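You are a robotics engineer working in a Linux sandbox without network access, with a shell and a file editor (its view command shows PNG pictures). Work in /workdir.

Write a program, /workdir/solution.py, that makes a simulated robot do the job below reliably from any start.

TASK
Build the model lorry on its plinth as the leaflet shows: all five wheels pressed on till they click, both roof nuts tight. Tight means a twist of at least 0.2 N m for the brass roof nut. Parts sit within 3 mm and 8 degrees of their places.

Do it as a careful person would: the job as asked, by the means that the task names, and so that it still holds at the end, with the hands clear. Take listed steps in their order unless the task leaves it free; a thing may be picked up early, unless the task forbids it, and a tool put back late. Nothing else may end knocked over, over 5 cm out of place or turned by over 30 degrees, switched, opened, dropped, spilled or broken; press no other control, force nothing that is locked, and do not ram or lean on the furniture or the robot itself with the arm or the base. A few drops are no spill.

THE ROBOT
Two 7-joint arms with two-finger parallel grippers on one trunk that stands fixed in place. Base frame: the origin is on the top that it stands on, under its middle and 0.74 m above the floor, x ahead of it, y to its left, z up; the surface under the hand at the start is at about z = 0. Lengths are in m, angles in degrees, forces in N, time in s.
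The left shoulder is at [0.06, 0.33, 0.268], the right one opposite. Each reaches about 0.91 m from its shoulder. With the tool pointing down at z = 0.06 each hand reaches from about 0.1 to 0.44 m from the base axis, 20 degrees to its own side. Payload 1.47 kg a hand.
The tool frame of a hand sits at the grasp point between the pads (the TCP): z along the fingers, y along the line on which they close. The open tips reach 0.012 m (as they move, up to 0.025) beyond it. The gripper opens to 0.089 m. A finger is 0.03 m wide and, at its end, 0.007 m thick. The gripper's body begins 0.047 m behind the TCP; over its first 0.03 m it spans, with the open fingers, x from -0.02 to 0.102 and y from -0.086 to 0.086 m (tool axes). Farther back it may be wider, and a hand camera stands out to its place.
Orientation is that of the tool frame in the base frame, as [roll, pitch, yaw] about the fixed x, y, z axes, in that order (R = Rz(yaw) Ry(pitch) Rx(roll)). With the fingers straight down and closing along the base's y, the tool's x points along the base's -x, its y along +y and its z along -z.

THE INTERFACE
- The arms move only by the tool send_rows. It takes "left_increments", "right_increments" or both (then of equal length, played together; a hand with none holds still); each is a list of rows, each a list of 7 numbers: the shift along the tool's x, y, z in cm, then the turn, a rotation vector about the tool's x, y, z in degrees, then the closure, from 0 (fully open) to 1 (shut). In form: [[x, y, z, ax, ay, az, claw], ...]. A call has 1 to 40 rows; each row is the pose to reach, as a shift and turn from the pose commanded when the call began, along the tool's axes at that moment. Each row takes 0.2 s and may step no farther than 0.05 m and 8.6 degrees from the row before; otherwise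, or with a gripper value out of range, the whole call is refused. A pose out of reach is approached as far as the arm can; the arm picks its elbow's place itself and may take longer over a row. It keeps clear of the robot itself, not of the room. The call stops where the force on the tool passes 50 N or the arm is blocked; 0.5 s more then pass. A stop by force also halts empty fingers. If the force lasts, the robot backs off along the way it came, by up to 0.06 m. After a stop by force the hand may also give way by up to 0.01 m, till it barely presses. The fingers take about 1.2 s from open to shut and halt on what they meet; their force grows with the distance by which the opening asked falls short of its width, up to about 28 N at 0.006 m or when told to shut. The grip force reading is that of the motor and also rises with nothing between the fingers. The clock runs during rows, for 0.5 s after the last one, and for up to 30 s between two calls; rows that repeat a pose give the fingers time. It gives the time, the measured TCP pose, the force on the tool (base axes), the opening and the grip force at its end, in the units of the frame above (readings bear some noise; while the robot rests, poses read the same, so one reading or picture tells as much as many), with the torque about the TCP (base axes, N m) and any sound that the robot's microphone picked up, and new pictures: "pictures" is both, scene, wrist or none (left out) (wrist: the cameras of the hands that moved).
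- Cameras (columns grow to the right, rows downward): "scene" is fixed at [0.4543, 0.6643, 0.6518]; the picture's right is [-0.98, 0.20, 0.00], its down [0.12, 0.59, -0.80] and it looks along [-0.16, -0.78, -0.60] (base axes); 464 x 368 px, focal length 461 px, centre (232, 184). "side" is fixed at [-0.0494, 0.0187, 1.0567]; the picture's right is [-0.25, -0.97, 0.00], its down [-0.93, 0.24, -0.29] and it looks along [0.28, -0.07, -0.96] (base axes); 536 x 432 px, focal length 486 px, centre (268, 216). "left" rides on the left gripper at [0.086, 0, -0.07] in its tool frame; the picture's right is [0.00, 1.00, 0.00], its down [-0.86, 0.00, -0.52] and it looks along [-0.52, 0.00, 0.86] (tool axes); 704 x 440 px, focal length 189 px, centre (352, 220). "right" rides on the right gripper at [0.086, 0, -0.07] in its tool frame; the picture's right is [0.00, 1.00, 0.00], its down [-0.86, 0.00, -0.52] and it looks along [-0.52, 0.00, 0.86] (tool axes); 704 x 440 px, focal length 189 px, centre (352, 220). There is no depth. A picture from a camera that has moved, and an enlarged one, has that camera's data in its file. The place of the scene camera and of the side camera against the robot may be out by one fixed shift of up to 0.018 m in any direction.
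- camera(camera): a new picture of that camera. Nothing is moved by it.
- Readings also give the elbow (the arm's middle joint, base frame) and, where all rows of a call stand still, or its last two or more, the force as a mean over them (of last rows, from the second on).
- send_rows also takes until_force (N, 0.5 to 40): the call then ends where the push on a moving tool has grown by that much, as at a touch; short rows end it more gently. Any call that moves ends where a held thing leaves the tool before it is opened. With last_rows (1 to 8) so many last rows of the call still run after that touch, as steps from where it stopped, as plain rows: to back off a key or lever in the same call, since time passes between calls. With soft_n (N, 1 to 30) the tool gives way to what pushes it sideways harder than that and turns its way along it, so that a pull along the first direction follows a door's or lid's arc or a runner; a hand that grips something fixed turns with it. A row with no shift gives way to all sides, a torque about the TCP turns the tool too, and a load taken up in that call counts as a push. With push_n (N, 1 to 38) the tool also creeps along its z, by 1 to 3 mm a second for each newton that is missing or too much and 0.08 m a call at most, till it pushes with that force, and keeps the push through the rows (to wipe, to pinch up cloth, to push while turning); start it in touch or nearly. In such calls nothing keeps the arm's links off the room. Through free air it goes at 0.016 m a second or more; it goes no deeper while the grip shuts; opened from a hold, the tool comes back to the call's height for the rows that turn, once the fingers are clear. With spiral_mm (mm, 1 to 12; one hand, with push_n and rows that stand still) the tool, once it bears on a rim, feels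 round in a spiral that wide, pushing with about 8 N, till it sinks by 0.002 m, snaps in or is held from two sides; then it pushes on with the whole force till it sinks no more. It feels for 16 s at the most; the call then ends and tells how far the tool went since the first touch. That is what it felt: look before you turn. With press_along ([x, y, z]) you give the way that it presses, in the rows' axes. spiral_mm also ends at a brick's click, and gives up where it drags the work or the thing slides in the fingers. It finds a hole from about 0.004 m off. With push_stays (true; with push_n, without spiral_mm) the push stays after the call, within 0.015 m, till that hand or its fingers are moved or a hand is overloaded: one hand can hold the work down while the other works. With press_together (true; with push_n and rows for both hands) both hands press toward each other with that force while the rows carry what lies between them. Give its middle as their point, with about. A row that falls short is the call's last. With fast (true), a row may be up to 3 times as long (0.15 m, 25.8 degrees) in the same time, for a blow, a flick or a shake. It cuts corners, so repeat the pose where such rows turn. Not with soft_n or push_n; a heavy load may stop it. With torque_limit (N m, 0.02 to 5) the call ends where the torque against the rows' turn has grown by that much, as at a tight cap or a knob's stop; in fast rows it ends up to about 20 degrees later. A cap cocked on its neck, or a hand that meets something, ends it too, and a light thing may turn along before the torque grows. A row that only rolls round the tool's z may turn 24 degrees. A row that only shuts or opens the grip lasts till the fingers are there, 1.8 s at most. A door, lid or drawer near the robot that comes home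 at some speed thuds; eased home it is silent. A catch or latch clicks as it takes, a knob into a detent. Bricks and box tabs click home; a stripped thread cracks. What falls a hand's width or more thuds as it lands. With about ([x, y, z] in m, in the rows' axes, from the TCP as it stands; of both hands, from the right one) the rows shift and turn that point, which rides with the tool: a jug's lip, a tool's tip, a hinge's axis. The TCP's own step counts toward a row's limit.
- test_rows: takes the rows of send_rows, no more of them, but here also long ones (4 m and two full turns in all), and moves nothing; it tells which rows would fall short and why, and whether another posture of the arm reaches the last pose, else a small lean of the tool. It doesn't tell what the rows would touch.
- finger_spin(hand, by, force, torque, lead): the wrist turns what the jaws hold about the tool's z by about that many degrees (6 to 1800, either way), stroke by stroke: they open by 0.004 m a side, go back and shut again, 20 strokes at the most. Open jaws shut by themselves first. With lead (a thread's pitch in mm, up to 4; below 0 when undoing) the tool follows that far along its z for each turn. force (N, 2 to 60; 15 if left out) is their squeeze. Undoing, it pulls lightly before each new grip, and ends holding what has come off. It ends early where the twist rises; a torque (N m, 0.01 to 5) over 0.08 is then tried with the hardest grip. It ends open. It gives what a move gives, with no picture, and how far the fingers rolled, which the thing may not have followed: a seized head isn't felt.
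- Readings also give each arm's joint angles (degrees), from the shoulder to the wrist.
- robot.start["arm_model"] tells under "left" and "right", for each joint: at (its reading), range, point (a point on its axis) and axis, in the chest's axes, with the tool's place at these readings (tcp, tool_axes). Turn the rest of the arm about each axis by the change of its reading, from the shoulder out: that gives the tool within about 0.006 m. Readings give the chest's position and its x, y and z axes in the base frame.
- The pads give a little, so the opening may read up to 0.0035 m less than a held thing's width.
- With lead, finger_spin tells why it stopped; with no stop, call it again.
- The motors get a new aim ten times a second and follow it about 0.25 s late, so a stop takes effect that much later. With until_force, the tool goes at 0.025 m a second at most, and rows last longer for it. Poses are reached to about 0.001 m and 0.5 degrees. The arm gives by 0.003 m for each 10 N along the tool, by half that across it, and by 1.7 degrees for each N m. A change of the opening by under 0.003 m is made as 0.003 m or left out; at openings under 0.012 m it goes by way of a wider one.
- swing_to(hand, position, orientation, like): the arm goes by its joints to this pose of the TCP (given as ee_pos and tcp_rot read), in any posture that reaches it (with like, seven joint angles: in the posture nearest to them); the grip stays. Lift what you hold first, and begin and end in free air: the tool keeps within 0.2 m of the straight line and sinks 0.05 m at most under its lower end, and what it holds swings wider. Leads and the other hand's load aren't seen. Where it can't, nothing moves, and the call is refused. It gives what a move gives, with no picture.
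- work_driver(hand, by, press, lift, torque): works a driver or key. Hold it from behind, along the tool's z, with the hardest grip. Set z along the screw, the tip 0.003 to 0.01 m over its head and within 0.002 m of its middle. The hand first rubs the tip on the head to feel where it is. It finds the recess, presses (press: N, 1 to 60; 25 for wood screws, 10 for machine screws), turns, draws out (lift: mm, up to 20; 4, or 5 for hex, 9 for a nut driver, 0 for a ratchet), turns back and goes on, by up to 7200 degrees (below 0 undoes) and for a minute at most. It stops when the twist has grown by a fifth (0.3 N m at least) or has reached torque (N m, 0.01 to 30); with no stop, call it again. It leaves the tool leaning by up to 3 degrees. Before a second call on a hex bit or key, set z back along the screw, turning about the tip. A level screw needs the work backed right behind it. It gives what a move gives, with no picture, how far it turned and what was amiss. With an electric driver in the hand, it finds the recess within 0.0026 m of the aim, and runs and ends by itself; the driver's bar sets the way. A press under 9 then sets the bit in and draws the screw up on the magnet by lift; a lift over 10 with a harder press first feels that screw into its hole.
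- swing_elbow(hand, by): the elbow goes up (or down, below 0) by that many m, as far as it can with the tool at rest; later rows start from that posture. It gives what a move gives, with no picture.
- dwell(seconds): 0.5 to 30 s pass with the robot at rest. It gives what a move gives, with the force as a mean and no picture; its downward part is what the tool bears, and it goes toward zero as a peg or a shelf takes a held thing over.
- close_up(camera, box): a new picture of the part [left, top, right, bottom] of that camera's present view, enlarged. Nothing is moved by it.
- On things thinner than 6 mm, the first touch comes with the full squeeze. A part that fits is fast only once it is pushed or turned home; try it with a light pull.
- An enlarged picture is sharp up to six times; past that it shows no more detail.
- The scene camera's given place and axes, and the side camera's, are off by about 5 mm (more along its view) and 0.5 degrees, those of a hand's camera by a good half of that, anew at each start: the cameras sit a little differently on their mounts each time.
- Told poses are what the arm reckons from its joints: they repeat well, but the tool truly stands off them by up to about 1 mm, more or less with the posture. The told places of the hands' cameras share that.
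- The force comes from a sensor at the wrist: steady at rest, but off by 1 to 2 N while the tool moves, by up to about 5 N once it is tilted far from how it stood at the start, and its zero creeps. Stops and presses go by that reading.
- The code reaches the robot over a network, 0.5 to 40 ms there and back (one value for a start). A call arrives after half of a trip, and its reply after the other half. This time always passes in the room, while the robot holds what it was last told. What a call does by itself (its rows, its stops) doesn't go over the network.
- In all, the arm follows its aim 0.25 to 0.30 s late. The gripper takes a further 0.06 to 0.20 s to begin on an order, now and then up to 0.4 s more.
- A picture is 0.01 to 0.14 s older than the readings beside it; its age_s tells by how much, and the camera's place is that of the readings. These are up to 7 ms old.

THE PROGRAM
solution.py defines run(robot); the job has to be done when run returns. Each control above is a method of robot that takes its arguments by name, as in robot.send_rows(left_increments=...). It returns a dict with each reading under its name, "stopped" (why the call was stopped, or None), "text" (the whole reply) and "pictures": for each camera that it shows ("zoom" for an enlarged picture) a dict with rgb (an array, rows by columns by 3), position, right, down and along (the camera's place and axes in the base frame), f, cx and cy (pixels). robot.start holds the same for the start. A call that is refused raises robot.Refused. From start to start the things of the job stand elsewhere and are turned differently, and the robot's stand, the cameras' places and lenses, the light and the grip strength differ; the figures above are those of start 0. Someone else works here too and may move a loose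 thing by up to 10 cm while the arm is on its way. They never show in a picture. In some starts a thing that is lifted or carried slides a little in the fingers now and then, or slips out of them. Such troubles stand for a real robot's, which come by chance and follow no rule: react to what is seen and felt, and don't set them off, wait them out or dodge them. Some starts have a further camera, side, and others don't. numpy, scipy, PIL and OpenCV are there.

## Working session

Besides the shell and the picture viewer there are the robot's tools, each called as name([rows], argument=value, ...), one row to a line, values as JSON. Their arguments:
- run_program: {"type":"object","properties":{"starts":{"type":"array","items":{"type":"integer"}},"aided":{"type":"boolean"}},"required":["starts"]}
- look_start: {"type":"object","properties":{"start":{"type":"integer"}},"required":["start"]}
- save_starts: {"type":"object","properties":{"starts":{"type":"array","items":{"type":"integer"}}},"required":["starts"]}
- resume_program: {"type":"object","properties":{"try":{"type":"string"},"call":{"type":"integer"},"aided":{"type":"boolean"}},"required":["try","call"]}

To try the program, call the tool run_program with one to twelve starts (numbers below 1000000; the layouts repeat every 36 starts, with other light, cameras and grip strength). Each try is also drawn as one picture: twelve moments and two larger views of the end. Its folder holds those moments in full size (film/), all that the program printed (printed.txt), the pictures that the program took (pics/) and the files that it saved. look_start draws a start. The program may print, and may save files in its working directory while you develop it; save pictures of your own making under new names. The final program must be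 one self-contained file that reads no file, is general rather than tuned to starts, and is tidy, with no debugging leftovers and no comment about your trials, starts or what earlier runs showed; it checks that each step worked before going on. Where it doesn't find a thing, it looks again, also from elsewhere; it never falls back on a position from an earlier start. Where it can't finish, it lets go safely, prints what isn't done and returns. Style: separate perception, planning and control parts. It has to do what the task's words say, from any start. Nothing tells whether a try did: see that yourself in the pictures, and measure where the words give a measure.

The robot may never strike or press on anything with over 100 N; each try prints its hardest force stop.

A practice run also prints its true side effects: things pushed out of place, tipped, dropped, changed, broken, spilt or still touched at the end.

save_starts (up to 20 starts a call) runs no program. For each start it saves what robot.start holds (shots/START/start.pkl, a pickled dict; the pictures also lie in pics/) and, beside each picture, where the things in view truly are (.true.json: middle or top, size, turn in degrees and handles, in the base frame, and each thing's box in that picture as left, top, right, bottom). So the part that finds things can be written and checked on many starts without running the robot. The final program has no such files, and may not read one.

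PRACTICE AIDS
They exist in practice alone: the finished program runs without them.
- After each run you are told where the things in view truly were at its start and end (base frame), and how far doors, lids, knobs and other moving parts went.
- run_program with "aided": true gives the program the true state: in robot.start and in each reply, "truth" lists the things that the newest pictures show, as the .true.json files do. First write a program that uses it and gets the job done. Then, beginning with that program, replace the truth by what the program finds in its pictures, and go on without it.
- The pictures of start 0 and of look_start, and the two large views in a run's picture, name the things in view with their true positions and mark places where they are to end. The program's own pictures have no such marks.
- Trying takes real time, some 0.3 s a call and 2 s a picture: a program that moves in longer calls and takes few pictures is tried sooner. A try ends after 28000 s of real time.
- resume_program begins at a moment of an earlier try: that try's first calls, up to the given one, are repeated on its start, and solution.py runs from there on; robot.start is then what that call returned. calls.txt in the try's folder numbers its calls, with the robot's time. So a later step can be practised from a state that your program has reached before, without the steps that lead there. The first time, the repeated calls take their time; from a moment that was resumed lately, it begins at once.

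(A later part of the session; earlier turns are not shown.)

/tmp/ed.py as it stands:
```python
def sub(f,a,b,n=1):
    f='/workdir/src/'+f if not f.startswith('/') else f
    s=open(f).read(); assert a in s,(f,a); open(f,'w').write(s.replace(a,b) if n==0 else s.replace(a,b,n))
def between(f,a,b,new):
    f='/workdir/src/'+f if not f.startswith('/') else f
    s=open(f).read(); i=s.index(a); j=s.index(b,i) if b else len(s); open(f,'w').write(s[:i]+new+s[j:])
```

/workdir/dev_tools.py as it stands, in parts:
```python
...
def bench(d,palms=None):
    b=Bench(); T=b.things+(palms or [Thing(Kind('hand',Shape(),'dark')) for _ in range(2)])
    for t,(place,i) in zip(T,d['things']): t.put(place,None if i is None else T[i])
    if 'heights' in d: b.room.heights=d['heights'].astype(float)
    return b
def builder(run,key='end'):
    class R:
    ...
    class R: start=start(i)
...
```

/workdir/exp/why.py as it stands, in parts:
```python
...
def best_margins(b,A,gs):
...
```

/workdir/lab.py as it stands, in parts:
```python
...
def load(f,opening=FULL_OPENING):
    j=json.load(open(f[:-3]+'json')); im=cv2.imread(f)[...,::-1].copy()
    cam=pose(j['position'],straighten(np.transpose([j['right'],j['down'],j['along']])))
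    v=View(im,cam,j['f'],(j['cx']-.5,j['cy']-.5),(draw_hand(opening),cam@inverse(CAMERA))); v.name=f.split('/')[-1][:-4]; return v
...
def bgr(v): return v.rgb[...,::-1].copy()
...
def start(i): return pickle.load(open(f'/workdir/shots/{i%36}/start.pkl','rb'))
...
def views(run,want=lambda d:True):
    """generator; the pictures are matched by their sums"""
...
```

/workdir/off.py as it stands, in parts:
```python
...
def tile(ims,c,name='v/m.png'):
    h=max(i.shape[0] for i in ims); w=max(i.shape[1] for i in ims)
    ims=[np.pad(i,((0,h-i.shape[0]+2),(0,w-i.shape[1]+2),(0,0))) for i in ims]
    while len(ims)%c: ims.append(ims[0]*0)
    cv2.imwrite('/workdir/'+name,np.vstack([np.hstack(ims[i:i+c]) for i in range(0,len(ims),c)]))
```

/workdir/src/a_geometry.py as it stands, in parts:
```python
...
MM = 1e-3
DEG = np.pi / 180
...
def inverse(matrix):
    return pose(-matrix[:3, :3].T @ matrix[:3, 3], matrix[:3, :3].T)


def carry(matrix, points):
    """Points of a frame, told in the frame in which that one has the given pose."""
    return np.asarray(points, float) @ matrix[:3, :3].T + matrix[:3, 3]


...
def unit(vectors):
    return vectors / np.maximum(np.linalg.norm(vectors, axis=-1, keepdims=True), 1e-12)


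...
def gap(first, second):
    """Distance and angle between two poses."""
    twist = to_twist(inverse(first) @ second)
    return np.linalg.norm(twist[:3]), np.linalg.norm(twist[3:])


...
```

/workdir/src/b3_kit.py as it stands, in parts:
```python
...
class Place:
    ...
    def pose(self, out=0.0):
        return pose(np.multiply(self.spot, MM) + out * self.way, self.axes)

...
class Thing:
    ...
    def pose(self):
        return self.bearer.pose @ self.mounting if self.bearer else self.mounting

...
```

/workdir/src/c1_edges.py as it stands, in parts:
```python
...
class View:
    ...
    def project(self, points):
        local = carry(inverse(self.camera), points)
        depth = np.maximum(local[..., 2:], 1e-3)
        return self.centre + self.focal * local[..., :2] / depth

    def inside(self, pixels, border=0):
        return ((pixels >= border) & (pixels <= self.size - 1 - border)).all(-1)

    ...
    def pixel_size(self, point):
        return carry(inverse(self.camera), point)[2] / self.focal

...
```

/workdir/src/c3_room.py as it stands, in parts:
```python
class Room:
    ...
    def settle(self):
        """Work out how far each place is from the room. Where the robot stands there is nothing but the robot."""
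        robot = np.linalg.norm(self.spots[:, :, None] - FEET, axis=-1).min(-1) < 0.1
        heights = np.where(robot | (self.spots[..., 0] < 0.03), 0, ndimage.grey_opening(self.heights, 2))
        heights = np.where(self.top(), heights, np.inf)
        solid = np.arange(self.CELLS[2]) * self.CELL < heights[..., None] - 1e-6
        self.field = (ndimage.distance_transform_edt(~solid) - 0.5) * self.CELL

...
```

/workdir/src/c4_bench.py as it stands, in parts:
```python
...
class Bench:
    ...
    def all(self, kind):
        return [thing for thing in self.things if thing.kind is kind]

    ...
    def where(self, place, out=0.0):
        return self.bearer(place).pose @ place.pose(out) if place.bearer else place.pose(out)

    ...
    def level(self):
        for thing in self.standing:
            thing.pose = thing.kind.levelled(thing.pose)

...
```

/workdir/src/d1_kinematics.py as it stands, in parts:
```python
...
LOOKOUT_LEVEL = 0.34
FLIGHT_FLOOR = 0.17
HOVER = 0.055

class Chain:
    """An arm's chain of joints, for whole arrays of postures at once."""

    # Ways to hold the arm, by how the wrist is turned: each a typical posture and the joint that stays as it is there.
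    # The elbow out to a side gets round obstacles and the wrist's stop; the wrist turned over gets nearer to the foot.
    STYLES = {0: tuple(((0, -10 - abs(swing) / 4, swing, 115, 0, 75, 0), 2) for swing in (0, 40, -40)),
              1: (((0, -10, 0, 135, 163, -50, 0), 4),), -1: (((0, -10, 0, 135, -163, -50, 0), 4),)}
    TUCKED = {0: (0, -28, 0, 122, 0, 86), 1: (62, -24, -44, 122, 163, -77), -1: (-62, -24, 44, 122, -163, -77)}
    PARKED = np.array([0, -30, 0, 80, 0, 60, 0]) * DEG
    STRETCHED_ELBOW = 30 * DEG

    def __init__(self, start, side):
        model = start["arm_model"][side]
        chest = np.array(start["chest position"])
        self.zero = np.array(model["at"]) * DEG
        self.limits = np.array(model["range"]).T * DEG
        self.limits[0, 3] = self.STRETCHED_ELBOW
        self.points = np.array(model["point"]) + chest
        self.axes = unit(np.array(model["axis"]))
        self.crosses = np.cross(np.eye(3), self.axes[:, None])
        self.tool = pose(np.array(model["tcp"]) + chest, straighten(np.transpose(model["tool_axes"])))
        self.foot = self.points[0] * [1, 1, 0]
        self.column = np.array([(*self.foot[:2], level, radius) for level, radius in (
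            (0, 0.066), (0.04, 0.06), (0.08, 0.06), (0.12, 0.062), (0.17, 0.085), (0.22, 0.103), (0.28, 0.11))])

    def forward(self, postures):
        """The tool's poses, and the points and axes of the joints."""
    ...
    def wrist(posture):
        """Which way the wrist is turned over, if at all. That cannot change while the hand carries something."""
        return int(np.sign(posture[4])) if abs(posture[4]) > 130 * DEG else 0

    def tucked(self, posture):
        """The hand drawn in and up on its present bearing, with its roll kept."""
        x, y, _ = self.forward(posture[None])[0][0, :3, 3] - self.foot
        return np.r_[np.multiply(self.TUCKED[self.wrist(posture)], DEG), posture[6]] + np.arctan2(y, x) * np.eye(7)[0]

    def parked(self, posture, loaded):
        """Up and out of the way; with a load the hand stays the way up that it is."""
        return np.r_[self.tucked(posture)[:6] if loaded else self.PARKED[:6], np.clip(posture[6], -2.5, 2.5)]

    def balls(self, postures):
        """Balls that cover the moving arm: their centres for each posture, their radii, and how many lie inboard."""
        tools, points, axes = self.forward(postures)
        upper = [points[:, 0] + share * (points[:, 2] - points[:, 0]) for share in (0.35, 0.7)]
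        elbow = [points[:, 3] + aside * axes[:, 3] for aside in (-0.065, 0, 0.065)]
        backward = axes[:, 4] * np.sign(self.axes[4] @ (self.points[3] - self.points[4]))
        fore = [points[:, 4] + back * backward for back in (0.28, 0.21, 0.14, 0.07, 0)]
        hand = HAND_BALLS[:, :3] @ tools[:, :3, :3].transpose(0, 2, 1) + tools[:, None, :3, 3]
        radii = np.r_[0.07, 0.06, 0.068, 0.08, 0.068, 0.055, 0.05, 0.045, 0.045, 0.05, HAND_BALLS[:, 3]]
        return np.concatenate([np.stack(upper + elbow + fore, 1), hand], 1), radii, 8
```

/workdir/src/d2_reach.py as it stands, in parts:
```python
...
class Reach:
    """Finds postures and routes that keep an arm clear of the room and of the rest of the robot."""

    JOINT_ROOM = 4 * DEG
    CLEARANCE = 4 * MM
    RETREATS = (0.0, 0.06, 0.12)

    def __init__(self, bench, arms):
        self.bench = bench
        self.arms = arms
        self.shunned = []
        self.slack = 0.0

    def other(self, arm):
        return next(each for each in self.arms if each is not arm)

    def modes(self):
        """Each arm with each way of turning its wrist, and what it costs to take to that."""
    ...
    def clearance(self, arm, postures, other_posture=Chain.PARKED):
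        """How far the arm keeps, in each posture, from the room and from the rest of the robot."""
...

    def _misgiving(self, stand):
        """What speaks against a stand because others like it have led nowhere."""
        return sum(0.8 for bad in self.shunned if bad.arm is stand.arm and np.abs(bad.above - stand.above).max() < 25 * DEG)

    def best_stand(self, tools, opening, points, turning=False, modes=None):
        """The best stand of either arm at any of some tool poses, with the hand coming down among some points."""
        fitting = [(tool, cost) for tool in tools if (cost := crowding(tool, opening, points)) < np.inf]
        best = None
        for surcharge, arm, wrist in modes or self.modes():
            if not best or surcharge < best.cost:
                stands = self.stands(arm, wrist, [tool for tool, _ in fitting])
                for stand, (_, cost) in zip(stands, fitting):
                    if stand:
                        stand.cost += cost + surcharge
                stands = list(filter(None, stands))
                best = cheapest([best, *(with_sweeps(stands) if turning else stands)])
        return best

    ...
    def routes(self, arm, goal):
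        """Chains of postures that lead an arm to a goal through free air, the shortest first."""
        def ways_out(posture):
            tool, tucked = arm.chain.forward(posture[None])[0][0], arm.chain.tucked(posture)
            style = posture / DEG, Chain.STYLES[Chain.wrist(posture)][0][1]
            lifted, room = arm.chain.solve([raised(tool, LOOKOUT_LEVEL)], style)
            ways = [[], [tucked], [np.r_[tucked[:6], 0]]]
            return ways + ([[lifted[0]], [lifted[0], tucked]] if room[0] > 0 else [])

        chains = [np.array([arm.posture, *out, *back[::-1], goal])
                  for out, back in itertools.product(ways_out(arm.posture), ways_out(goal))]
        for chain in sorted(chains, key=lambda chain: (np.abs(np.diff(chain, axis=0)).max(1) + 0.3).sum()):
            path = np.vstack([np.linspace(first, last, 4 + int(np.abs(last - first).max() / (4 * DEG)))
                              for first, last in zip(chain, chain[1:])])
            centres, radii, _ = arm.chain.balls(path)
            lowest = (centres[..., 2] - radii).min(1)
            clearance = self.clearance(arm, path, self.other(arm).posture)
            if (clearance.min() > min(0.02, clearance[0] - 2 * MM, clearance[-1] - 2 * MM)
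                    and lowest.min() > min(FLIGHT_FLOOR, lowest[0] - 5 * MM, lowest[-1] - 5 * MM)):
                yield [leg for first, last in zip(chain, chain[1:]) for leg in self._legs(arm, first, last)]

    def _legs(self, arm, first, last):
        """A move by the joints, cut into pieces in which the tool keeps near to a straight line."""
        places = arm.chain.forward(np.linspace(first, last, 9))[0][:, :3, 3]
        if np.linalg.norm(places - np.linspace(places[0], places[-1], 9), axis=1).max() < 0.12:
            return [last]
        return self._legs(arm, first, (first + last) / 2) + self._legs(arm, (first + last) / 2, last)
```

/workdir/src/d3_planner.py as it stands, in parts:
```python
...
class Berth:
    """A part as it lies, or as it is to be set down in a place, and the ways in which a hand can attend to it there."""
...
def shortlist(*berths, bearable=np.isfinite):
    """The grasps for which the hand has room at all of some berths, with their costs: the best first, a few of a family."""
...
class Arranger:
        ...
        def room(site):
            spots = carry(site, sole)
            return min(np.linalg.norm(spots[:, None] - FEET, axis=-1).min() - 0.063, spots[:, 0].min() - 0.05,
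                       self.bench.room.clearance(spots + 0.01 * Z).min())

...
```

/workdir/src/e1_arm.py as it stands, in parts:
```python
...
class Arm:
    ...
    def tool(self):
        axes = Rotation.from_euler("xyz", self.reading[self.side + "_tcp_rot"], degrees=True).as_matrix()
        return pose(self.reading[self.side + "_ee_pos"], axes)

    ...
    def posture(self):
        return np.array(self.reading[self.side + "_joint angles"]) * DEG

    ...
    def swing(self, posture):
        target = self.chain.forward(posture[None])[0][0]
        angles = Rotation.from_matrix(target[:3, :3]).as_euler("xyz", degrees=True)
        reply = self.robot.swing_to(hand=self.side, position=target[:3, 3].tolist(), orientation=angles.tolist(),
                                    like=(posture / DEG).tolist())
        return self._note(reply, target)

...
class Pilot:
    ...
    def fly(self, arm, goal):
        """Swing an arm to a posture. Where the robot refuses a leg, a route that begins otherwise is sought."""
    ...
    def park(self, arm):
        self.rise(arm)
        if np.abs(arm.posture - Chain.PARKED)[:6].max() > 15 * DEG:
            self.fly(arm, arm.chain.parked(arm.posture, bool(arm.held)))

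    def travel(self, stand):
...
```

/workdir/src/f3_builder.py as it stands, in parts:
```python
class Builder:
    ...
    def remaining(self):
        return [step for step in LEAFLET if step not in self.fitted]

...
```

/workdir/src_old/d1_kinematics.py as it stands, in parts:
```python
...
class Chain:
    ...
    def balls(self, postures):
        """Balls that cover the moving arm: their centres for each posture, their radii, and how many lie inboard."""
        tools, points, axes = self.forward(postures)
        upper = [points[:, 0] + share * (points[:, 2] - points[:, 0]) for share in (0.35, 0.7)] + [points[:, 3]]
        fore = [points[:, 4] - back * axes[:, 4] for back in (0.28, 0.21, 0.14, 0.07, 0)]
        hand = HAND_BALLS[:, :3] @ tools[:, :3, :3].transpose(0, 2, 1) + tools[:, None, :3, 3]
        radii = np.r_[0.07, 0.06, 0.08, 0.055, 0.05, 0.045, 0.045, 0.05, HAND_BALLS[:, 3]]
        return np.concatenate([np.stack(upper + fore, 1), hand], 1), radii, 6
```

```bash
cd /workdir && export OMP_NUM_THREADS=1 && cat > exp/t.py <<'EOF'
from lab import *
import dev_tools as D
for run,side in (('035_start10','left'),('035_start22','right')):
    b=D.builder(run,'end'); arm=[a for a in b.arms if a.side==side][0]; R=b.reach
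    print(run,(arm.posture/DEG).round(),arm.tool[:3,3],'other',(R.other(arm).posture/DEG).round())
    goal=arm.chain.parked(arm.posture,False)
    path=np.linspace(arm.posture,goal,14)
    c,r,_=arm.chain.balls(path)
    print(' lowest',((c[...,2]-r).min(1)/MM).round())
    print(' clear',(R.clearance(arm,path,R.other(arm).posture)/MM).round())
    g=R.bench.room.clearance(c)-r; print(' room',(g.min(1)/MM).round(),g.argmin(1))
    print(len(list(R.routes(arm,goal))))
EOF
timeout 300 python -m exp.t; L=$(find runs/035_start22 -name log.txt); awk '/STEP 6/{f=1} f' $L | head -22 | cut -c1-200;  sed -n 310,320p $(find runs/035_start22 -name calls.txt) | cut -c1-250
```

```text
035_start10 [ -11.   87.  115.  106.  -80.  114. -176.] [ 0.3855 -0.0482  0.2066] other [ -0. -30.   0.  80.   0.  60.  41.]
 lowest [177. 155. 137. 127. 129. 144. 174. 222. 288. 300. 300. 298. 294. 287.]
 clear [ 46.  64.  71.  76.  57.  36.  26.  14.  25.  97.  98. 119. 168. 170.]
 room [ 46.  64.  71.  76.  57.  36.  26.  14.  25.  97.  98. 119. 168. 247.] [ 3  4  4 14 14 14 12 10 10 10 10 10 10 10]
0
035_start22 [ 80. -18.   6. 142. -31.  66. -65.] [ 0.1857 -0.0008  0.2092] other [ -1. -30.   0.  80.   1.  60.  90.]
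 lowest [179. 214. 253. 294. 293. 292. 292. 291. 291. 290. 289. 288. 288. 287.]
 clear [44. 51. 42. 34. 27. 21. 17. 15. 15. 17. 20. 26. 34. 43.]
 room [52. 51. 42. 34. 27. 21. 17. 15. 15. 17. 20. 26. 34. 43.] [1 1 2 2 2 2 2 2 2 2 2 2 2 2]
0
307 STEP 6 bonnet clock 421.0 real 745
307   plan bonnet [363. 355.  16.] to chassis w 40.0 tip [ 0.  0. 11.] total 0.89 left lean 0 [ -5 -32   0 149   0  63 -38] cost 0.85 ret 0.00 sweep 0
315     measure bonnet s 0.76 m 0.000 c 0.66 [ 1.2 -0.  -0.1 -0.1  0.4  0.2] err [-0.4 -0.4 -0.6]
317 SETBACK the left hand did not arrive: stopped in row 2 (left hand): the force on the tool changed by as much as was asked; the commanded pose now lies on the row's line, as far along as the tool g
317   plan bonnet [364. 355.  16.] to chassis w 40.0 tip [ 0.  0. 11.] total 0.95 left lean 0 [ -5 -32   0 149   0  63 142] cost 0.89 ret 0.00 sweep 0
324     measure bonnet s 0.78 m 0.000 c 0.71 [ 1.   0.2 -0.1 -0.1 -0.3 -0.1] err [ 0.4 -0.2 -0.6]
326 SETBACK the left hand did not arrive: stopped in row 2 (left hand): the force on the tool changed by as much as was asked; the commanded pose now lies on the row's line, as far along as the tool g
326   plan bonnet [366. 355.  15.] to chassis w 40.0 tip [ 0.  0. 11.] total 1.70 left lean 0 [ -5 -32   0 149   0  63 142] cost 1.63 ret 0.00 sweep 0
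332     measure bonnet s 0.77 m 0.000 c 0.71 [ 0.1 -0.1 -0.1 -0.1 -0.3  0.1] err [ 0.5 -0.3 -0.6]
334 SETBACK the left hand did not arrive: stopped in row 2 (left hand): the force on the tool changed by as much as was asked; the commanded pose now lies on the row's line, as far along as the tool g
334   plan bonnet [366. 355.  16.] to chassis w 40.0 tip [ 0.  0. 11.] total 1.76 left lean 0 [ -5 -32   0 149   0  63 -38] cost 1.70 ret 0.00 sweep 0
341     measure bonnet s 0.75 m 0.000 c 0.64 [-1.   0.4 -0.  -0.   0.3  0.1] err [-0.3  0.  -0.5]
343 SETBACK the left hand did not arrive: stopped in row 2 (left hand): the force on the tool changed by as much as was asked; the commanded pose now lies on the row's line, as far along as the tool g
343   plan bonnet [365. 355.  15.] to chassis w 40.0 tip [ 0.  0. 11.] total 2.01 left lean 0 [ -95  -15   80  122 -163  -62  -58] cost 1.07 ret 0.00 sweep 0
353     measure bonnet s 0.77 m 0.000 c 0.64 [ 0.4  0.1 -0.2  0.  -0.2 -0.1] err [-0.1  0.1 -0.7]
355 SETBACK the left hand did not arrive: stopped in row 2 (left hand): the force on the tool changed by as much as was asked; the commanded pose now lies on the row's line, as far along as the tool g
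355   plan bonnet [365. 355.  15.] to chassis w 40.0 tip [ 0.  0. 11.] total 2.08 left lean 0 [ -96  -15   80  122 -163  -62  122] cost 1.14 ret 0.00 sweep 0
362     measure bonnet s 0.74 m 0.000 c 0.56 [-0.3 -0.4 -0.2 -0.   0.4 -0.1] err [-0.2 -0.3 -0.7]
364 SETBACK the left hand did not arrive: stopped in row 2 (left hand): the force on the tool changed by as much as was asked; the commanded pose now lies on the row's line, as far along as the tool g
364   plan bonnet [365. 355.  16.] to chassis w 40.0 tip [ 8.  0. 28.] total 2.41 left lean 30 [-61 -44  40 154  63  62 -92] cost 1.76 ret 0.06 sweep 0
375     measure bonnet s 0.72 m 0.000 c 0.65 [ 0.2  0.1 -0.1 -0.2  0.2  0.1] err [-0.1 -0.1 -0.6]
378     grip 40.0 (40.0) 26.9
310 427.1 s swing_to
311 427.1 s test_rows
312 427.2 s camera
313 428.2 s send_rows
314 429.7 s send_rows
315 429.8 s close_up
316 430.6 s send_rows
317 433.6 s send_rows
318 436.0 s send_rows
319 440.3 s swing_to
320 440.3 s test_rows
```

```bash
cd /workdir && L=$(find runs/035_start5 -name log.txt); awk '/STEP 3/{f=1} f' $L | cut -c1-200 | head -60; cat exp/why.py; cat exp/show.py
```

```text
394 STEP 3 wheel clock 432.4 real 914
394 SETBACK no wheel can be brought to its place
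402     measure wheel s 0.48 m 0.000 c 0.02 [0.2 0.1 0.6 0.8 9.6 0.6] 
407     measure wheel s 0.55 m 0.000 c 0.02 [2.2 2.5 1.3 0.8 9.5 0.8] 
408     measure wheel s 0.68 m 0.000 c 0.18 [ 2.5 -1.   1.   0.2  7.9  0.6] err [-3.2 -0.7  1. ]
408 SETBACK no wheel can be brought to its place
408 SETBACK no wheel can be brought to its place
408 SETBACK no wheel can be brought to its place
409 END real 1246 cpu 390 fitted 3
"""why.py run kind index step : why a part cannot be brought"""
from lab import *
import dev_tools as D
from exp.feas import short
def get(a): return D.from_truth(int(a)) if a.isdigit() else D.builder(a,34 if a=='018_start0' else 'end')
def why(b,part,step,n=8):
    A,B=Berth(b.reach,part),Berth(b.reach,part,step)
    print('part at',part.middle,'from feet',np.linalg.norm((part.middle-FEET)[:,:2],axis=1),'place',b.bench.where(step)[:3,3])
    for name,bs in (('start',(A,)),('goal',(B,)),('both',(A,B))):
        print(name)
        for c,g in itertools.islice(shortlist(*bs),n):
            row=[]
            for be in bs:
                row.append('|')
                for _,arm,w in b.reach.modes():
                    s=be.stands(arm,w,[g]).get(g); row.append('%s:%.1f'%(short(s),s.cost) if s else '-')
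            print('  %.2f flaw %.2f w %.0f'%(c,g.flaw,g.width/MM),g.tool[:3,2].round(2),(carry(g.tool,tip_reach(g.width)*Z)/MM).round(),*row)
def parts_of(b,arm,postures):
    R=b.reach; other=R.other(arm).chain; c,r,inb=arm.chain.balls(postures)
    room=(b.bench.room.clearance(c)-r)
    own=(np.linalg.norm(c[:,inb:,None]-arm.chain.column[:,:3],axis=-1)-arm.chain.column[:,3]).min(-1)-r[inb:]
    body=np.vstack([POLE_BALLS,other.column]); oth=(np.linalg.norm(c[:,:,None]-body[:,:3],axis=-1)-body[:,3]).min(-1)-r
    return room.min(1),own.min(1),oth.min(1),room.argmin(1),own.argmin(1)+inb
def best_margins(b,A,gs):
    for g in gs:
        tools=[t for t,_ in A.tools(g)]
        print('grasp',g.tool[:3,2].round(2),g.tool[:3,0].round(2),len(tools))
        for _,arm,w in b.reach.modes():
            for si,style in enumerate(Chain.STYLES[w]):
                best=None
                for ret in Reach.RETREATS:
                    P=np.array([[t,*b.reach._approach(t,ret)] for t in tools]); q,room=arm.chain.solve(P.reshape(-1,4,4),style); m=parts_of(b,arm,q)
                    sc=np.min([room*.06,*m[:3]],0).reshape(-1,4); i=sc.min(1).argmax(); j=4*i+sc[i].argmin()
                    if best is None or sc.min(1).max()>best[0]: best=(sc.min(1).max(),ret,j%4,room[j]/DEG,[x[j] for x in m],q[j])
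                if best[0]>-.05: print('   ',arm.side,w,si,'ret',best[1],'at',best[2],'joint %.0f'%best[3],'room/own/other',(np.array(best[4][:3])/MM).round(),best[4][3:],(best[5]/DEG).round())
if __name__=='__main__':
    b=get(sys.argv[1]); b.bench.level(); k=int(sys.argv[2]); step=LEAFLET[k]; parts=b.bench.all(step.kind); part=parts[int(sys.argv[3]) if len(sys.argv)>3 else 0]
    for s in LEAFLET[:k]:
        p=[t for t in b.bench.all(s.kind) if t not in b.fitted.values() and t is not part][0]; p.put(s.pose(),b.bench.bearer(s)); b.fitted[s]=p
    why(b,part,step)
"""show.py run call.. : the pictures of those calls with the state that held AFTER measuring (next view's state) or before (-b)"""
from lab import *
import dev_tools as D
args=[a for a in sys.argv[1:] if not a.startswith('-')]; run=args[0]; calls=[int(a) for a in args[1:]]
V=views(run,lambda d:not calls or d['call'] in calls); ims=[]
for v in V:
    if calls and v.d['call'] not in calls: continue
    im=(255*(bgr(v)/255.)**.75).astype(np.uint8)
    if '-n' not in sys.argv:
        palms=[Thing(Kind('hand',Shape(),'dark')) for _ in range(2)]; b=D.bench(v.d['state'],palms)
        for t in b.placed:
            b._stage(v,t); overlay(im,v,t.kind.shape,t.pose)
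    if '-m' in sys.argv: im[~v.filled]//=3
    cv2.putText(im,str(v.d['call']),(3,14),0,.5,(0,255,255)); ims.append(im)
tile(ims,2 if len(ims)>1 else 1)
```

```bash
cd /workdir && export OMP_NUM_THREADS=1 && cat > exp/post.py <<'EOF'
"""post.py run first last: the postures at the pictures"""
from lab import *
f=open(glob.glob(f'/workdir/runs/{sys.argv[1]}/**/views.pkl',recursive=True)[0],'rb')
while True:
    try: d=pickle.load(f)
    except EOFError: break
    if int(sys.argv[2])<=d['call']<=int(sys.argv[3]): print(d['call'],d['side'],(d['posture']/DEG).round(),(d['tool'][:3,3]/MM).round(),'%.1f'%(d['opening']/MM))
EOF
python -m exp.post 035_start10 505 540; sed -n 514,535p $(find runs/035_start10 -name calls.txt) | tr '\n' ';'; echo; grep -h "stroke" $(find runs/035_start13 -name log.txt) | head -4;  python -m exp.show 035_start22 312 315 -n
```

```text
508 left [ 62.   2.  11. 118.  -0.  60.  44.] [ 194. -124.  210.] 63.2
511 left [ 62.  13.  12. 127.  -4.  40.  47.] [ 192. -125.   84.] 34.3
519 left [  47.    6.    3.  113.   -0.   61. -130.] [386. -47. 210.] 23.9
520 left [  47.    6.    3.  113.   -0.   61. -130.] [386. -47. 210.] 23.9
523 left [  46.    9.    3.  116.   -1.   55. -130.] [386. -47. 169.] 23.9
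534 left [ -11.   87.  115.  106.  -80.  114. -176.] [386. -48. 207.] 31.7
514 712.2 s send_rows;515 713.4 s send_rows;516 715.4 s send_rows;517 719.5 s swing_to;518 719.5 s test_rows;519 719.6 s camera;520 719.7 s close_up;521 721.5 s send_rows;522 723.6 s send_rows;523 723.7 s close_up;524 725.3 s send_rows;525 727.0 s send_rows;526 727.8 s send_rows;527 730.4 s send_rows;528 731.2 s send_rows;529 731.9 s send_rows;530 732.6 s send_rows;531 733.4 s send_rows;532 735.1 s send_rows;533 736.5 s send_rows;534 736.5 s close_up;
512   stroke 300 z 153.9 w 24.9 [ 0.6 -2.  -0.1] [-0.02, 0.04, -0.01] [ 30.  -6.  18. 136.   2.  50. 166.]
516   stroke 300 z 153.2 w 24.9 [ 0.9 -2.3  0. ] [-0.03, 0.06, 0.05] [ 31.  -5.  17. 136.   2.  50. 167.]
520   stroke 300 z 153.8 w 24.9 [1.9 1.5 0. ] [-0.04, 0.07, 0.01] [ 34.  -6.  14. 136.   2.  49. 167.]
524   stroke 300 z 153.7 w 24.4 [ 0.7 -3.7  0. ] [-0.09, 0.06, 0.04] [ 27.  -5.  21. 136.   3.  50. 166.]
```

View /workdir/v/m.png

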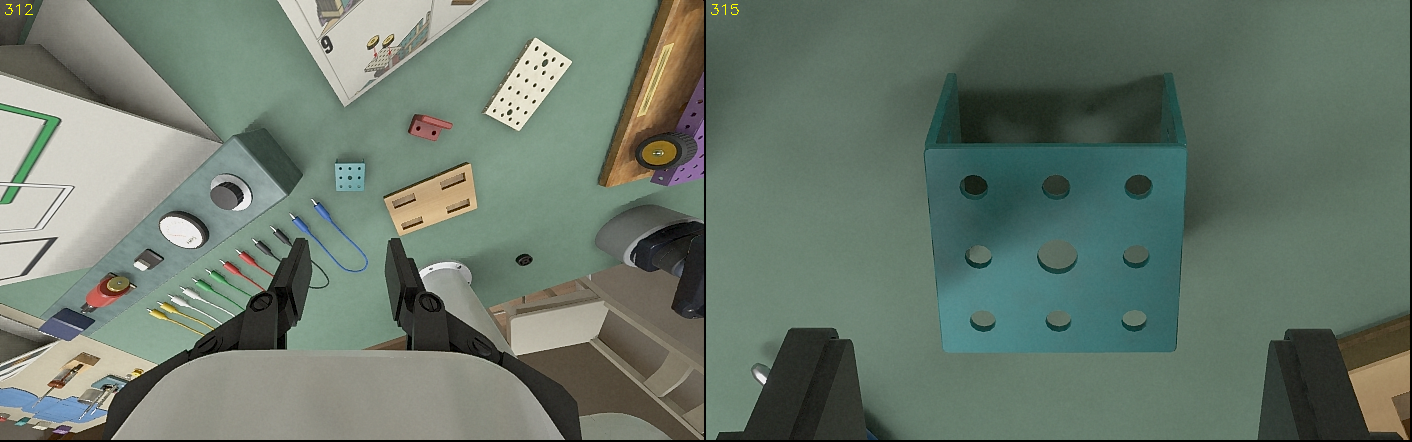

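```bash
cd /workdir && export OMP_NUM_THREADS=1 && for s in 13 6; do L=$(find runs/035_start$s -name log.txt); awk '/STEP 14/{f=1} f' $L | grep -v "measure\|stroke" | cut -c1-150 | head -14; n=$(awk '/STEP 14/{f=1} f' $L | grep pull | head -1 | cut -d' ' -f1); sed -n "$((n-1)),$((n+4))p" $(find runs/035_start$s -name calls.txt) | tr '\n' ';'; echo; done; cat exp/vroom.py | head -30
```

```text
474 STEP 14 nut clock 618.9 real 1123
474   plan nut [ 484. -355.    6.] to chassis w 24.2 tip [0. 0. 5.] total 0.28 right lean 0 [  -3   -7    0  128    0   59 -123] cost 0.00 ret 0.00 sw
484     grip 24.9 (24.2) 27.8
485   put right lean 0 [  48  -10    0  131    0   59 -132] cost 0.00 ret 0.00 sweep 300
495     out 5.5 aside 0.2 turn 0.3 F [0.6 0.2 0.2] touch
496   pull 2.6 159.79999999999998
497     out 4.2 aside 0.5 turn 0.2 F [0.9 0.3 0.4] 
498   pull 0.30000000000000004 158.6
499   pull -2.1999999999999997 158.6
502   released out 3.7 aside 0.8 turn 3.2
502   put right lean 0 [  48  -10    0  131    0   59 -132] cost 0.10 ret 0.00 sweep 300
511     grip 24.9 (24.2) 28.2
515     grip 24.9 (24.2) 27.8
519     grip 24.9 (24.2) 27.9
495 650.5 s send_rows;496 651.3 s send_rows;497 655.9 s send_rows;498 656.7 s send_rows;499 657.5 s send_rows;500 658.9 s send_rows;
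524 STEP 14 nut clock 703.2 real 1265
524   plan nut [ 494. -335.    6.] to chassis w 24.2 tip [0. 0. 5.] total 0.49 right lean 0 [ -1  -6   0 126   0  59  44] cost 0.00 ret 0.00 sweep 0
536     grip 23.9 (24.2) 28.0
537   put right lean 0 [  52  -23    0  143    0   61 -138] cost 0.06 ret 0.00 sweep 300
547     out 5.0 aside 0.8 turn 0.3 F [ 0.4  0.9 -0.1] touch
548   pull 2.2 159.70000000000002
549     out 4.0 aside 1.0 turn 0.4 F [-1.8  2.7  1.9] 
550   pull 0.5 158.70000000000002
551   pull -1.4 158.9
552   pull -3.1 159.20000000000002
555   released out 4.1 aside 1.3 turn 1.7
555   put right lean 0 [  52  -24    0  143    0   61 -143] cost 0.10 ret 0.00 sweep 300
564     grip 24.4 (24.2) 27.2
568     grip 24.4 (24.2) 28.4
547 741.7 s send_rows;548 742.5 s send_rows;549 747.2 s send_rows;550 748.0 s send_rows;551 748.8 s send_rows;552 749.6 s send_rows;
from lab import *
import dev_tools as D
run=sys.argv[1]; d=D.states(run)['end']; b=D.bench(d)
h=b.room.heights; top=b.room.top(); im=cv2.applyColorMap((h/0.28*255).astype(np.uint8),cv2.COLORMAP_JET); im[~top]//=3
S=5; im=cv2.resize(im,None,fx=S,fy=S,interpolation=cv2.INTER_NEAREST)
for s,w in b.drawn():
    p=(carry(w,s.corners)-Room.CORNER)[:,1::-1]/Room.CELL*S+S/2; cv2.polylines(im,[cv2.convexHull(p.astype(np.int32))],True,(255,255,255),1)
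for x,y in((.06,.33),(.06,-.33),(0,0)): cv2.circle(im,(int((y+1.25)/Room.CELL*S),int((x+.45)/Room.CELL*S)),20,(0,0,0),2)
cv2.imwrite('v/m.png',im[::-1,::-1])
```

```bash
cd /workdir && export OMP_NUM_THREADS=1 && sed -i "s|'%.1f'%(d\['opening'\]/MM))|'%.1f'%(d['opening']/MM),'yaw %.0f'%(heading(d['tool'])/DEG))|" exp/post.py && python -m exp.post 035_start10 519 540;  python -m exp.post 035_start13 490 502; python - <<'EOF'
from lab import *
s=start(10)
for side in ('left','right'):
    c=Chain(s,side); print(side,(c.limits/DEG).round(), c.axes@c.tool[:3,2])
EOF
grep -l "put left.*sweep [1-9]" runs/03*/log.txt runs/03*/*/log.txt 2>/dev/null; python -m exp.vroom 035_start22
```

```text
519 left [  47.    6.    3.  113.   -0.   61. -130.] [386. -47. 210.] 23.9 yaw 180
520 left [  47.    6.    3.  113.   -0.   61. -130.] [386. -47. 210.] 23.9 yaw 180
523 left [  46.    9.    3.  116.   -1.   55. -130.] [386. -47. 169.] 23.9 yaw 180
534 left [ -11.   87.  115.  106.  -80.  114. -176.] [386. -48. 207.] 31.7 yaw 88
490 right [  47.  -10.    1.  131.    0.   59. -132.] [334. -24. 210.] 24.9 yaw 180
493 right [  47.   -7.    2.  134.   -0.   52. -131.] [334. -22. 170.] 24.9 yaw 180
502 right [ 27. -10.  20. 131.   4.  58. 165.] [333. -23. 205.] 30.7 yaw -120
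left [[-175. -116. -175.   30. -175.  -95. -175.]
 [ 175.  118.  175.  181.  175.  178.  175.]] [ 1.      0.0017  0.9925  0.0264 -0.4069  0.0001 -1.    ]
right [[-175. -116. -175.   30. -175.  -95. -175.]
 [ 175.  118.  175.  181.  175.  178.  175.]] [-1.      0.001  -0.9545 -0.047   0.4038 -0.0001  1.    ]
runs/034_start20/log.txt
runs/035_start10/log.txt
runs/035_start6/log.txt
```

View /workdir/v/m.png

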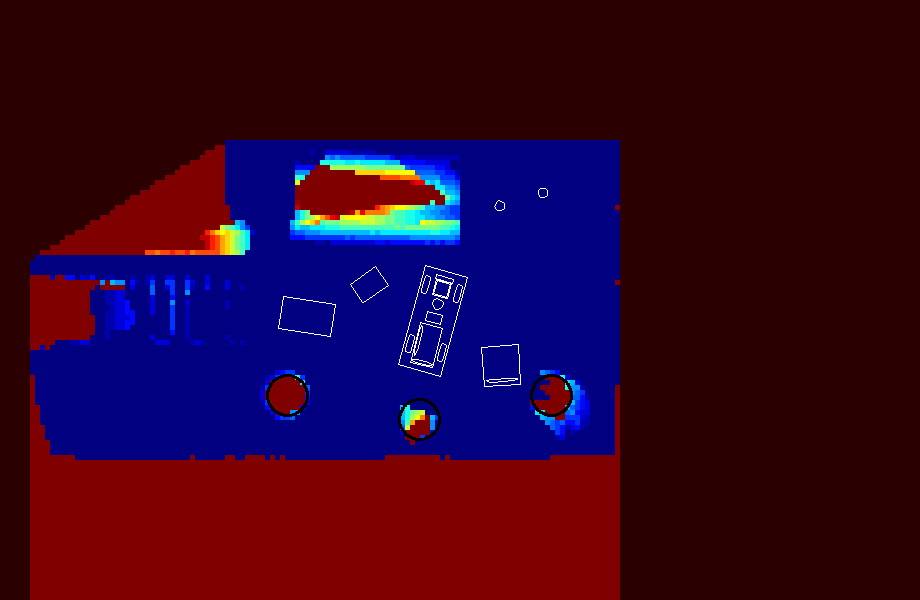

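```bash
cd /workdir && export OMP_NUM_THREADS=1 && cat > /tmp/e6.py <<'EOF'
import sys; sys.path.insert(0,'/workdir')
from ed import sub, between
sub('d1_kinematics.py','''    """An arm's chain of joints, for whole arrays of postures at once."""
''','''    """An arm's chain of joints, for whole arrays of postures at once.

    The arms are mirror images. The rolling joints of one are counted the other way here, so that postures read alike.
    """
''')
sub('d1_kinematics.py','''        self.zero = np.array(model["at"]) * DEG
        self.limits = np.array(model["range"]).T * DEG
''','''        self.senses = np.where(np.arange(7) % 2, 1, np.sign(model["axis"][0][2]))
        self.zero = np.array(model["at"]) * DEG * self.senses
        self.limits = np.sort(np.array(model["range"]).T * DEG * self.senses, 0)
''')
sub('d1_kinematics.py','''unit(np.array(model["axis"]))''','''unit(np.array(model["axis"])) * self.senses[:, None]''')
sub('d1_kinematics.py','''        backward = axes[:, 4] * np.sign(self.axes[4] @ (self.points[3] - self.points[4]))
        fore = [points[:, 4] + back * backward for''','''        fore = [points[:, 4] - back * axes[:, 4] for''')
sub('d1_kinematics.py','''self.tucked(posture)[:6] if loaded else self.PARKED[:6], np.clip(posture[6], -2.5, 2.5)]''',
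 '''np.multiply(self.TUCKED[self.wrist(posture)], DEG) if loaded else self.PARKED[:6],
                     np.clip(posture[6], -2.5, 2.5)]''')
sub('e1_arm.py','''"_joint angles"]) * DEG''','''"_joint angles"]) * DEG * self.chain.senses''')
sub('e1_arm.py','''like=(posture / DEG).tolist())''','''like=(posture * self.chain.senses / DEG).tolist())''')
sub('e1_arm.py','''        if np.abs(arm.posture - Chain.PARKED)[:6].max() > 15 * DEG:
            self.fly(arm, arm.chain.parked(arm.posture, bool(arm.held)))
''','''        parked = arm.chain.parked(arm.posture, bool(arm.held))
        if np.abs(arm.posture - parked)[:6].max() > 15 * DEG:
            self.fly(arm, parked)
''')
sub('c3_room.py','''        heights = np.where(robot | (self.spots[..., 0] < 0.03), 0, ndimage.grey_opening(self.heights, 2))
''','''        heights = np.minimum(self.heights, ndimage.grey_dilation(ndimage.grey_opening(self.heights, 2), 3))
        heights = np.where(robot | (self.spots[..., 0] < 0.03), 0, heights)
''')
between('d2_reach.py','''    def _misgiving(''','''    def best_stand(''','''    def _misgiving(self, stand):
        """What speaks against a stand because others have led nowhere with the arm, or with the hand, held much the same."""
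        return sum(0.7 * (bad.arm is stand.arm and np.abs(bad.above - stand.above).max() < 25 * DEG)
                   + 0.4 * (np.abs((bad.tool * stand.tool).sum(0)[1:3]).min() > 0.9 and gap(bad.tool, stand.tool)[0] < 0.03)
                   for bad in self.shunned)

''')
sub('d2_reach.py','''through free air, the shortest first."""''','''through free air: the shortest first, the tight ones last."""''')
between('d2_reach.py','''        for chain in sorted(chains''','''    def _legs(''','''        chains.sort(key=lambda chain: (np.abs(np.diff(chain, axis=0)).max(1) + 0.3).sum())
        for (room, floor), chain in itertools.product(self.MARGINS, chains):
            path = np.vstack([np.linspace(first, last, 4 + int(np.abs(last - first).max() / (4 * DEG)))
                              for first, last in zip(chain, chain[1:])])
            centres, radii, _ = arm.chain.balls(path)
            lowest = (centres[..., 2] - radii).min(1)
            clearance = self.clearance(arm, path, self.other(arm).posture)
            if (clearance.min() > min(room, clearance[0] - 2 * MM, clearance[-1] - 2 * MM)
                    and lowest.min() > min(floor, lowest[0] - 5 * MM, lowest[-1] - 5 * MM)):
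                yield [leg for first, last in zip(chain, chain[1:]) for leg in self._legs(arm, first, last)]

''')
sub('d2_reach.py','''    RETREATS = (0.0, 0.06, 0.12)
''','''    RETREATS = (0.0, 0.06, 0.12)

    # What a route has to keep from all round it and from the table: as a rule, and where there is no other way.
    MARGINS = ((0.02, 0.17), (0.01, 0.17), (0.0, 0.15))
''')
sub('d1_kinematics.py','''FLIGHT_FLOOR = 0.17
''','')
EOF
python /tmp/e6.py && ./mk.sh && python - <<'EOF'
from lab import *
s=start(10)
for side in ('left','right'):
    c=Chain(s,side); print(side,(c.limits/DEG).round(), (c.axes@c.tool[:3,2]).round(2), c.axes[4]@(c.points[3]-c.points[4]))
    print(c.forward(np.array([[.5,-.4,.3,2,.2,1,.4]]))[0][0].round(3)-pose(c.foot,np.zeros((3,3))))
EOF
cat > exp/t.py <<'EOF'
from lab import *
import dev_tools as D
from exp.why import *
b=D.builder('035_start11','end'); b.bench.level(); step=b.remaining[0]; part=b.bench.all(step.kind)[0]
print(part.pose); why(b,part,step,5)
A=Berth(b.reach,part); best_margins(b,A,[g for c,g in itertools.islice(shortlist(A),1)])
EOF
timeout 300 python -m exp.t; L=$(find runs/035_start11 -name log.txt); awk '/STEP 7/{f=1} f' $L | cut -c1-200 | head -30
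```

```text
left [[-175. -116. -175.   30. -175.  -95. -175.]
 [ 175.  118.  175.  181.  175.  178.  175.]] [-1.    0.   -0.99  0.03  0.41  0.    1.  ] -0.34248412547037616
[[ 0.87   0.384  0.31   0.3  ]
 [ 0.247 -0.882  0.401  0.371]
 [ 0.428 -0.273 -0.862  0.444]
 [ 0.     0.     0.     0.   ]]
right [[-175. -116. -175.   30. -175.  -95. -175.]
 [ 175.  118.  175.  181.  175.  178.  175.]] [-1.    0.   -0.95 -0.05  0.4  -0.    1.  ] -0.34254837450927506
[[ 0.87   0.384  0.31   0.3  ]
 [ 0.247 -0.882  0.401  0.371]
 [ 0.428 -0.272 -0.862  0.444]
 [ 0.     0.     0.     0.   ]]
None
382 STEP 7 steering wheel clock 499.5 real 912
382 SETBACK no steering wheel can be brought to its place
476 SETBACK no steering wheel can be brought to its place
544 SETBACK no steering wheel can be brought to its place
622 SETBACK no steering wheel can be brought to its place
623 END real 1413 cpu 142 fitted 7Traceback (most recent call last):
  File "<frozen runpy>", line 203, in _run_module_as_main
  File "<frozen runpy>", line 88, in _run_code
  File "/workdir/exp/t.py", line 5, in <module>
    print(part.pose); why(b,part,step,5)
                      ~~~^^^^^^^^^^^^^^^
  File "/workdir/exp/why.py", line 7, in why
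    A,B=Berth(b.reach,part),Berth(b.reach,part,step)
        ~~~~~^^^^^^^^^^^^^^
  File "/workdir/solution.py", line 1664, in __init__
    self.poses = where @ part.kind.twins
                 ~~~~~~^~~~~~~~~~~~~~~~~
ValueError: matmul: Input operand 0 does not have enough dimensions (has 0, gufunc core with signature (n?,k),(k,m?)->(n?,m?) requires 1)
```

```bash
cd /workdir && export OMP_NUM_THREADS=1 && cat > exp/seen.py <<'EOF'
"""seen.py run x y first last : crops round a table spot in the pictures that show it"""
from lab import *
run=sys.argv[1]; p=np.array([float(sys.argv[2]),float(sys.argv[3]),.005]); a,b=int(sys.argv[4]),int(sys.argv[5]); ims=[]
for v in views(run,lambda d:a<=d['call']<=b):
    px=v.project(p)
    if v.inside(px,2) and carry(inverse(v.camera),p)[2]>0:
        r=max(int(.06/v.pixel_size(p)),20); im=bgr(v).copy(); m=im.copy(); m[v.bare]//=3
        cr=lambda i:cv2.resize(cv2.getRectSubPix(i,(2*r,2*r),tuple(map(float,px))),(170,170))
        c=np.vstack([cr(im),cr(m)]); cv2.putText(c,'%d f%.0f'%(v.d['call'],v.focal),(3,14),0,.5,(0,255,255)); ims.append(c)
print(len(ims)); tile(ims[:24],8)
EOF
python -m exp.seen 035_start11 0.128 -0.004 0 110; head -40 $(find runs/035_start11 -name log.txt) | cut -c1-150
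```

```text
24
4 mount [ 1.2  0.5 -0.6  0.  -0.1  0.3] 0.91
6   identify 0.58 clockwork unit [372. 278.   0.] [0. 0. 1.] | 0.0 steering wheel
7   identify 0.7 seat [411. 205.   0.] [0. 0. 1.] |
8   identify 0.62 radiator [467.  59.  -0.] [0. 0. 1.] | 0.0 chassis
9   identify 0.71 bonnet [280. 220.   0.] [0. 0. 1.] | 0.0 load bed
10   identify 0.71 chassis [360. -50.  56.] [0. 0. 1.] | 0.0 wheel rack
10   identify 0.62 nut [464. -55.   0.] [0. 0. 1.] | 0.0 wheel rack
10   identify 0.38 nut [132.  -2.  -0.] [0. 0. 1.] | 0.33 steering wheel
11   identify 0.56 wheel rack [147. 162.   0.] [0. 0. 1.] | 0.08 board rack
14   identify 0.64 load bed [ 451. -408.    0.] [0. 0. 1.] | 0.06 roof
17   identify 0.62 board rack [ 213. -164.    0.] [0. 0. 1.] | 0.0 roof
28 mount [ 4.1  1.1 -2.4  0.  -0.1 -0. ] 0.97
30   identify 0.67 roof [ 675. -329.    0.] [0. 0. 1.] |
126 STEP 0 wheel clock 126.8 real 255
126   plan wheel [178. 131.  25.] to chassis w 43.3 tip [ 0. -8.  8.] total 0.43 right lean 0 [  76    2    0  118    0   60 -117] cost 0.01 ret 0.00 
133     measure wheel rack s 0.60 m 0.000 c 0.79 [-1.2  0.  -0.3 -0.1  0.   0.1] 
133     measure wheel s 0.60 m 0.000 c 0.36 [ 0.3  0.1 -0.4  0.  -0.1 -0. ] err [-0.1 -0.1 -1.1]
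136     grip 43.7 (43.3) 27.5
137   put right lean 0 [  56   -5    0  125    0   59 -124] cost 0.18 ret 0.00 sweep 0
142     measure wheel s 0.62 m 0.000 c 0.38 [ 0.3 -0.1 -0.8 -0.  -0.2  0. ] err [ 0.7  0.5 -1.7]
142     measure chassis s 0.71 m 0.000 c 0.81 [-0.5  0.1 -0.6 -0.  -0.1  0.1] err [-0.1  0.4 -1.3]
145     measure wheel s 0.69 m 0.000 c 0.35 [-0.3  0.   0.3 -0.   0.1 -0.1] err [ 0.1  0.2 -1.1]
145     measure chassis s 0.67 m 0.000 c 0.76 [ 0.1  0.2 -0.  -0.1 -0.5  0.1] err [-0.1  0.6 -1.4]
148     measure wheel s 0.67 m 0.000 c 0.40 [-0.  -0.   0.  -0.   0.   0.2] err [-0.1  0.4 -1.4]
148     measure chassis s 0.68 m 0.000 c 0.82 [ 0.1  0.4  0.1 -0.1  0.3  0.1] err [-0.   1.  -1.2]
148     out 9.4 aside 0.5 turn 0.1 F [ 0.3 -0.1 -0.3] 
152     measure chassis s 0.53 m 0.000 c 0.80 [-0.2 -0.2 -0.1  0.1  0.2 -0.1] err [-0.2  0.8 -1.3]
152     measure wheel s 0.65 m 0.000 c 0.40 [ 0.  -0.1 -1.3 -0.   0.1 -0.1] err [-0.1  0.5 -1.8]
152   released out 5.3 aside 1.1 turn 0.3
152   put right lean 21 [ 60  -9   0 134 -25  47 -14] cost 0.04 ret 0.00 sweep 0
159     measure chassis s 0.71 m 0.000 c 0.76 [-0.1 -0.2 -0.2 -0.1  0.1  0.1] err [-0.2  0.6 -0.9]
162    ! send_rows None snap
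163   squeezed 54.5 1 [ 2.1 -0.5  1.7]
166     measure chassis s 0.73 m 0.004 c 0.79 [ 0.1 -0.1  0.1  0.   0.  -0.1] err [-0.2  0.5 -0.9]
166     measure wheel s 0.68 m 0.000 c 0.40 [-0.   0.4  0.5  0.  -0.2  0.1] err [-0.9  0.7  0.3]
166   released out 0.0 aside 0.7 turn 0.2
166 STEP 1 wheel clock 184.8 real 353
166   plan wheel [132. 120.  26.] to chassis w 43.3 tip [ 0. -8.  8.] total 0.65 right lean 0 [ 80  -1   0 121   0  60  67] cost 0.19 ret 0.00 sweep 0
173     measure wheel rack s 0.57 m 0.000 c 0.92 [-0.2  0.3  0.   0.1  0.   0.1] 
173     measure wheel s 0.59 m 0.000 c 0.30 [-0.2 -0.1 -0.2 -0.   0.2  0.1] err [-0.6  0.2 -0.7]
```

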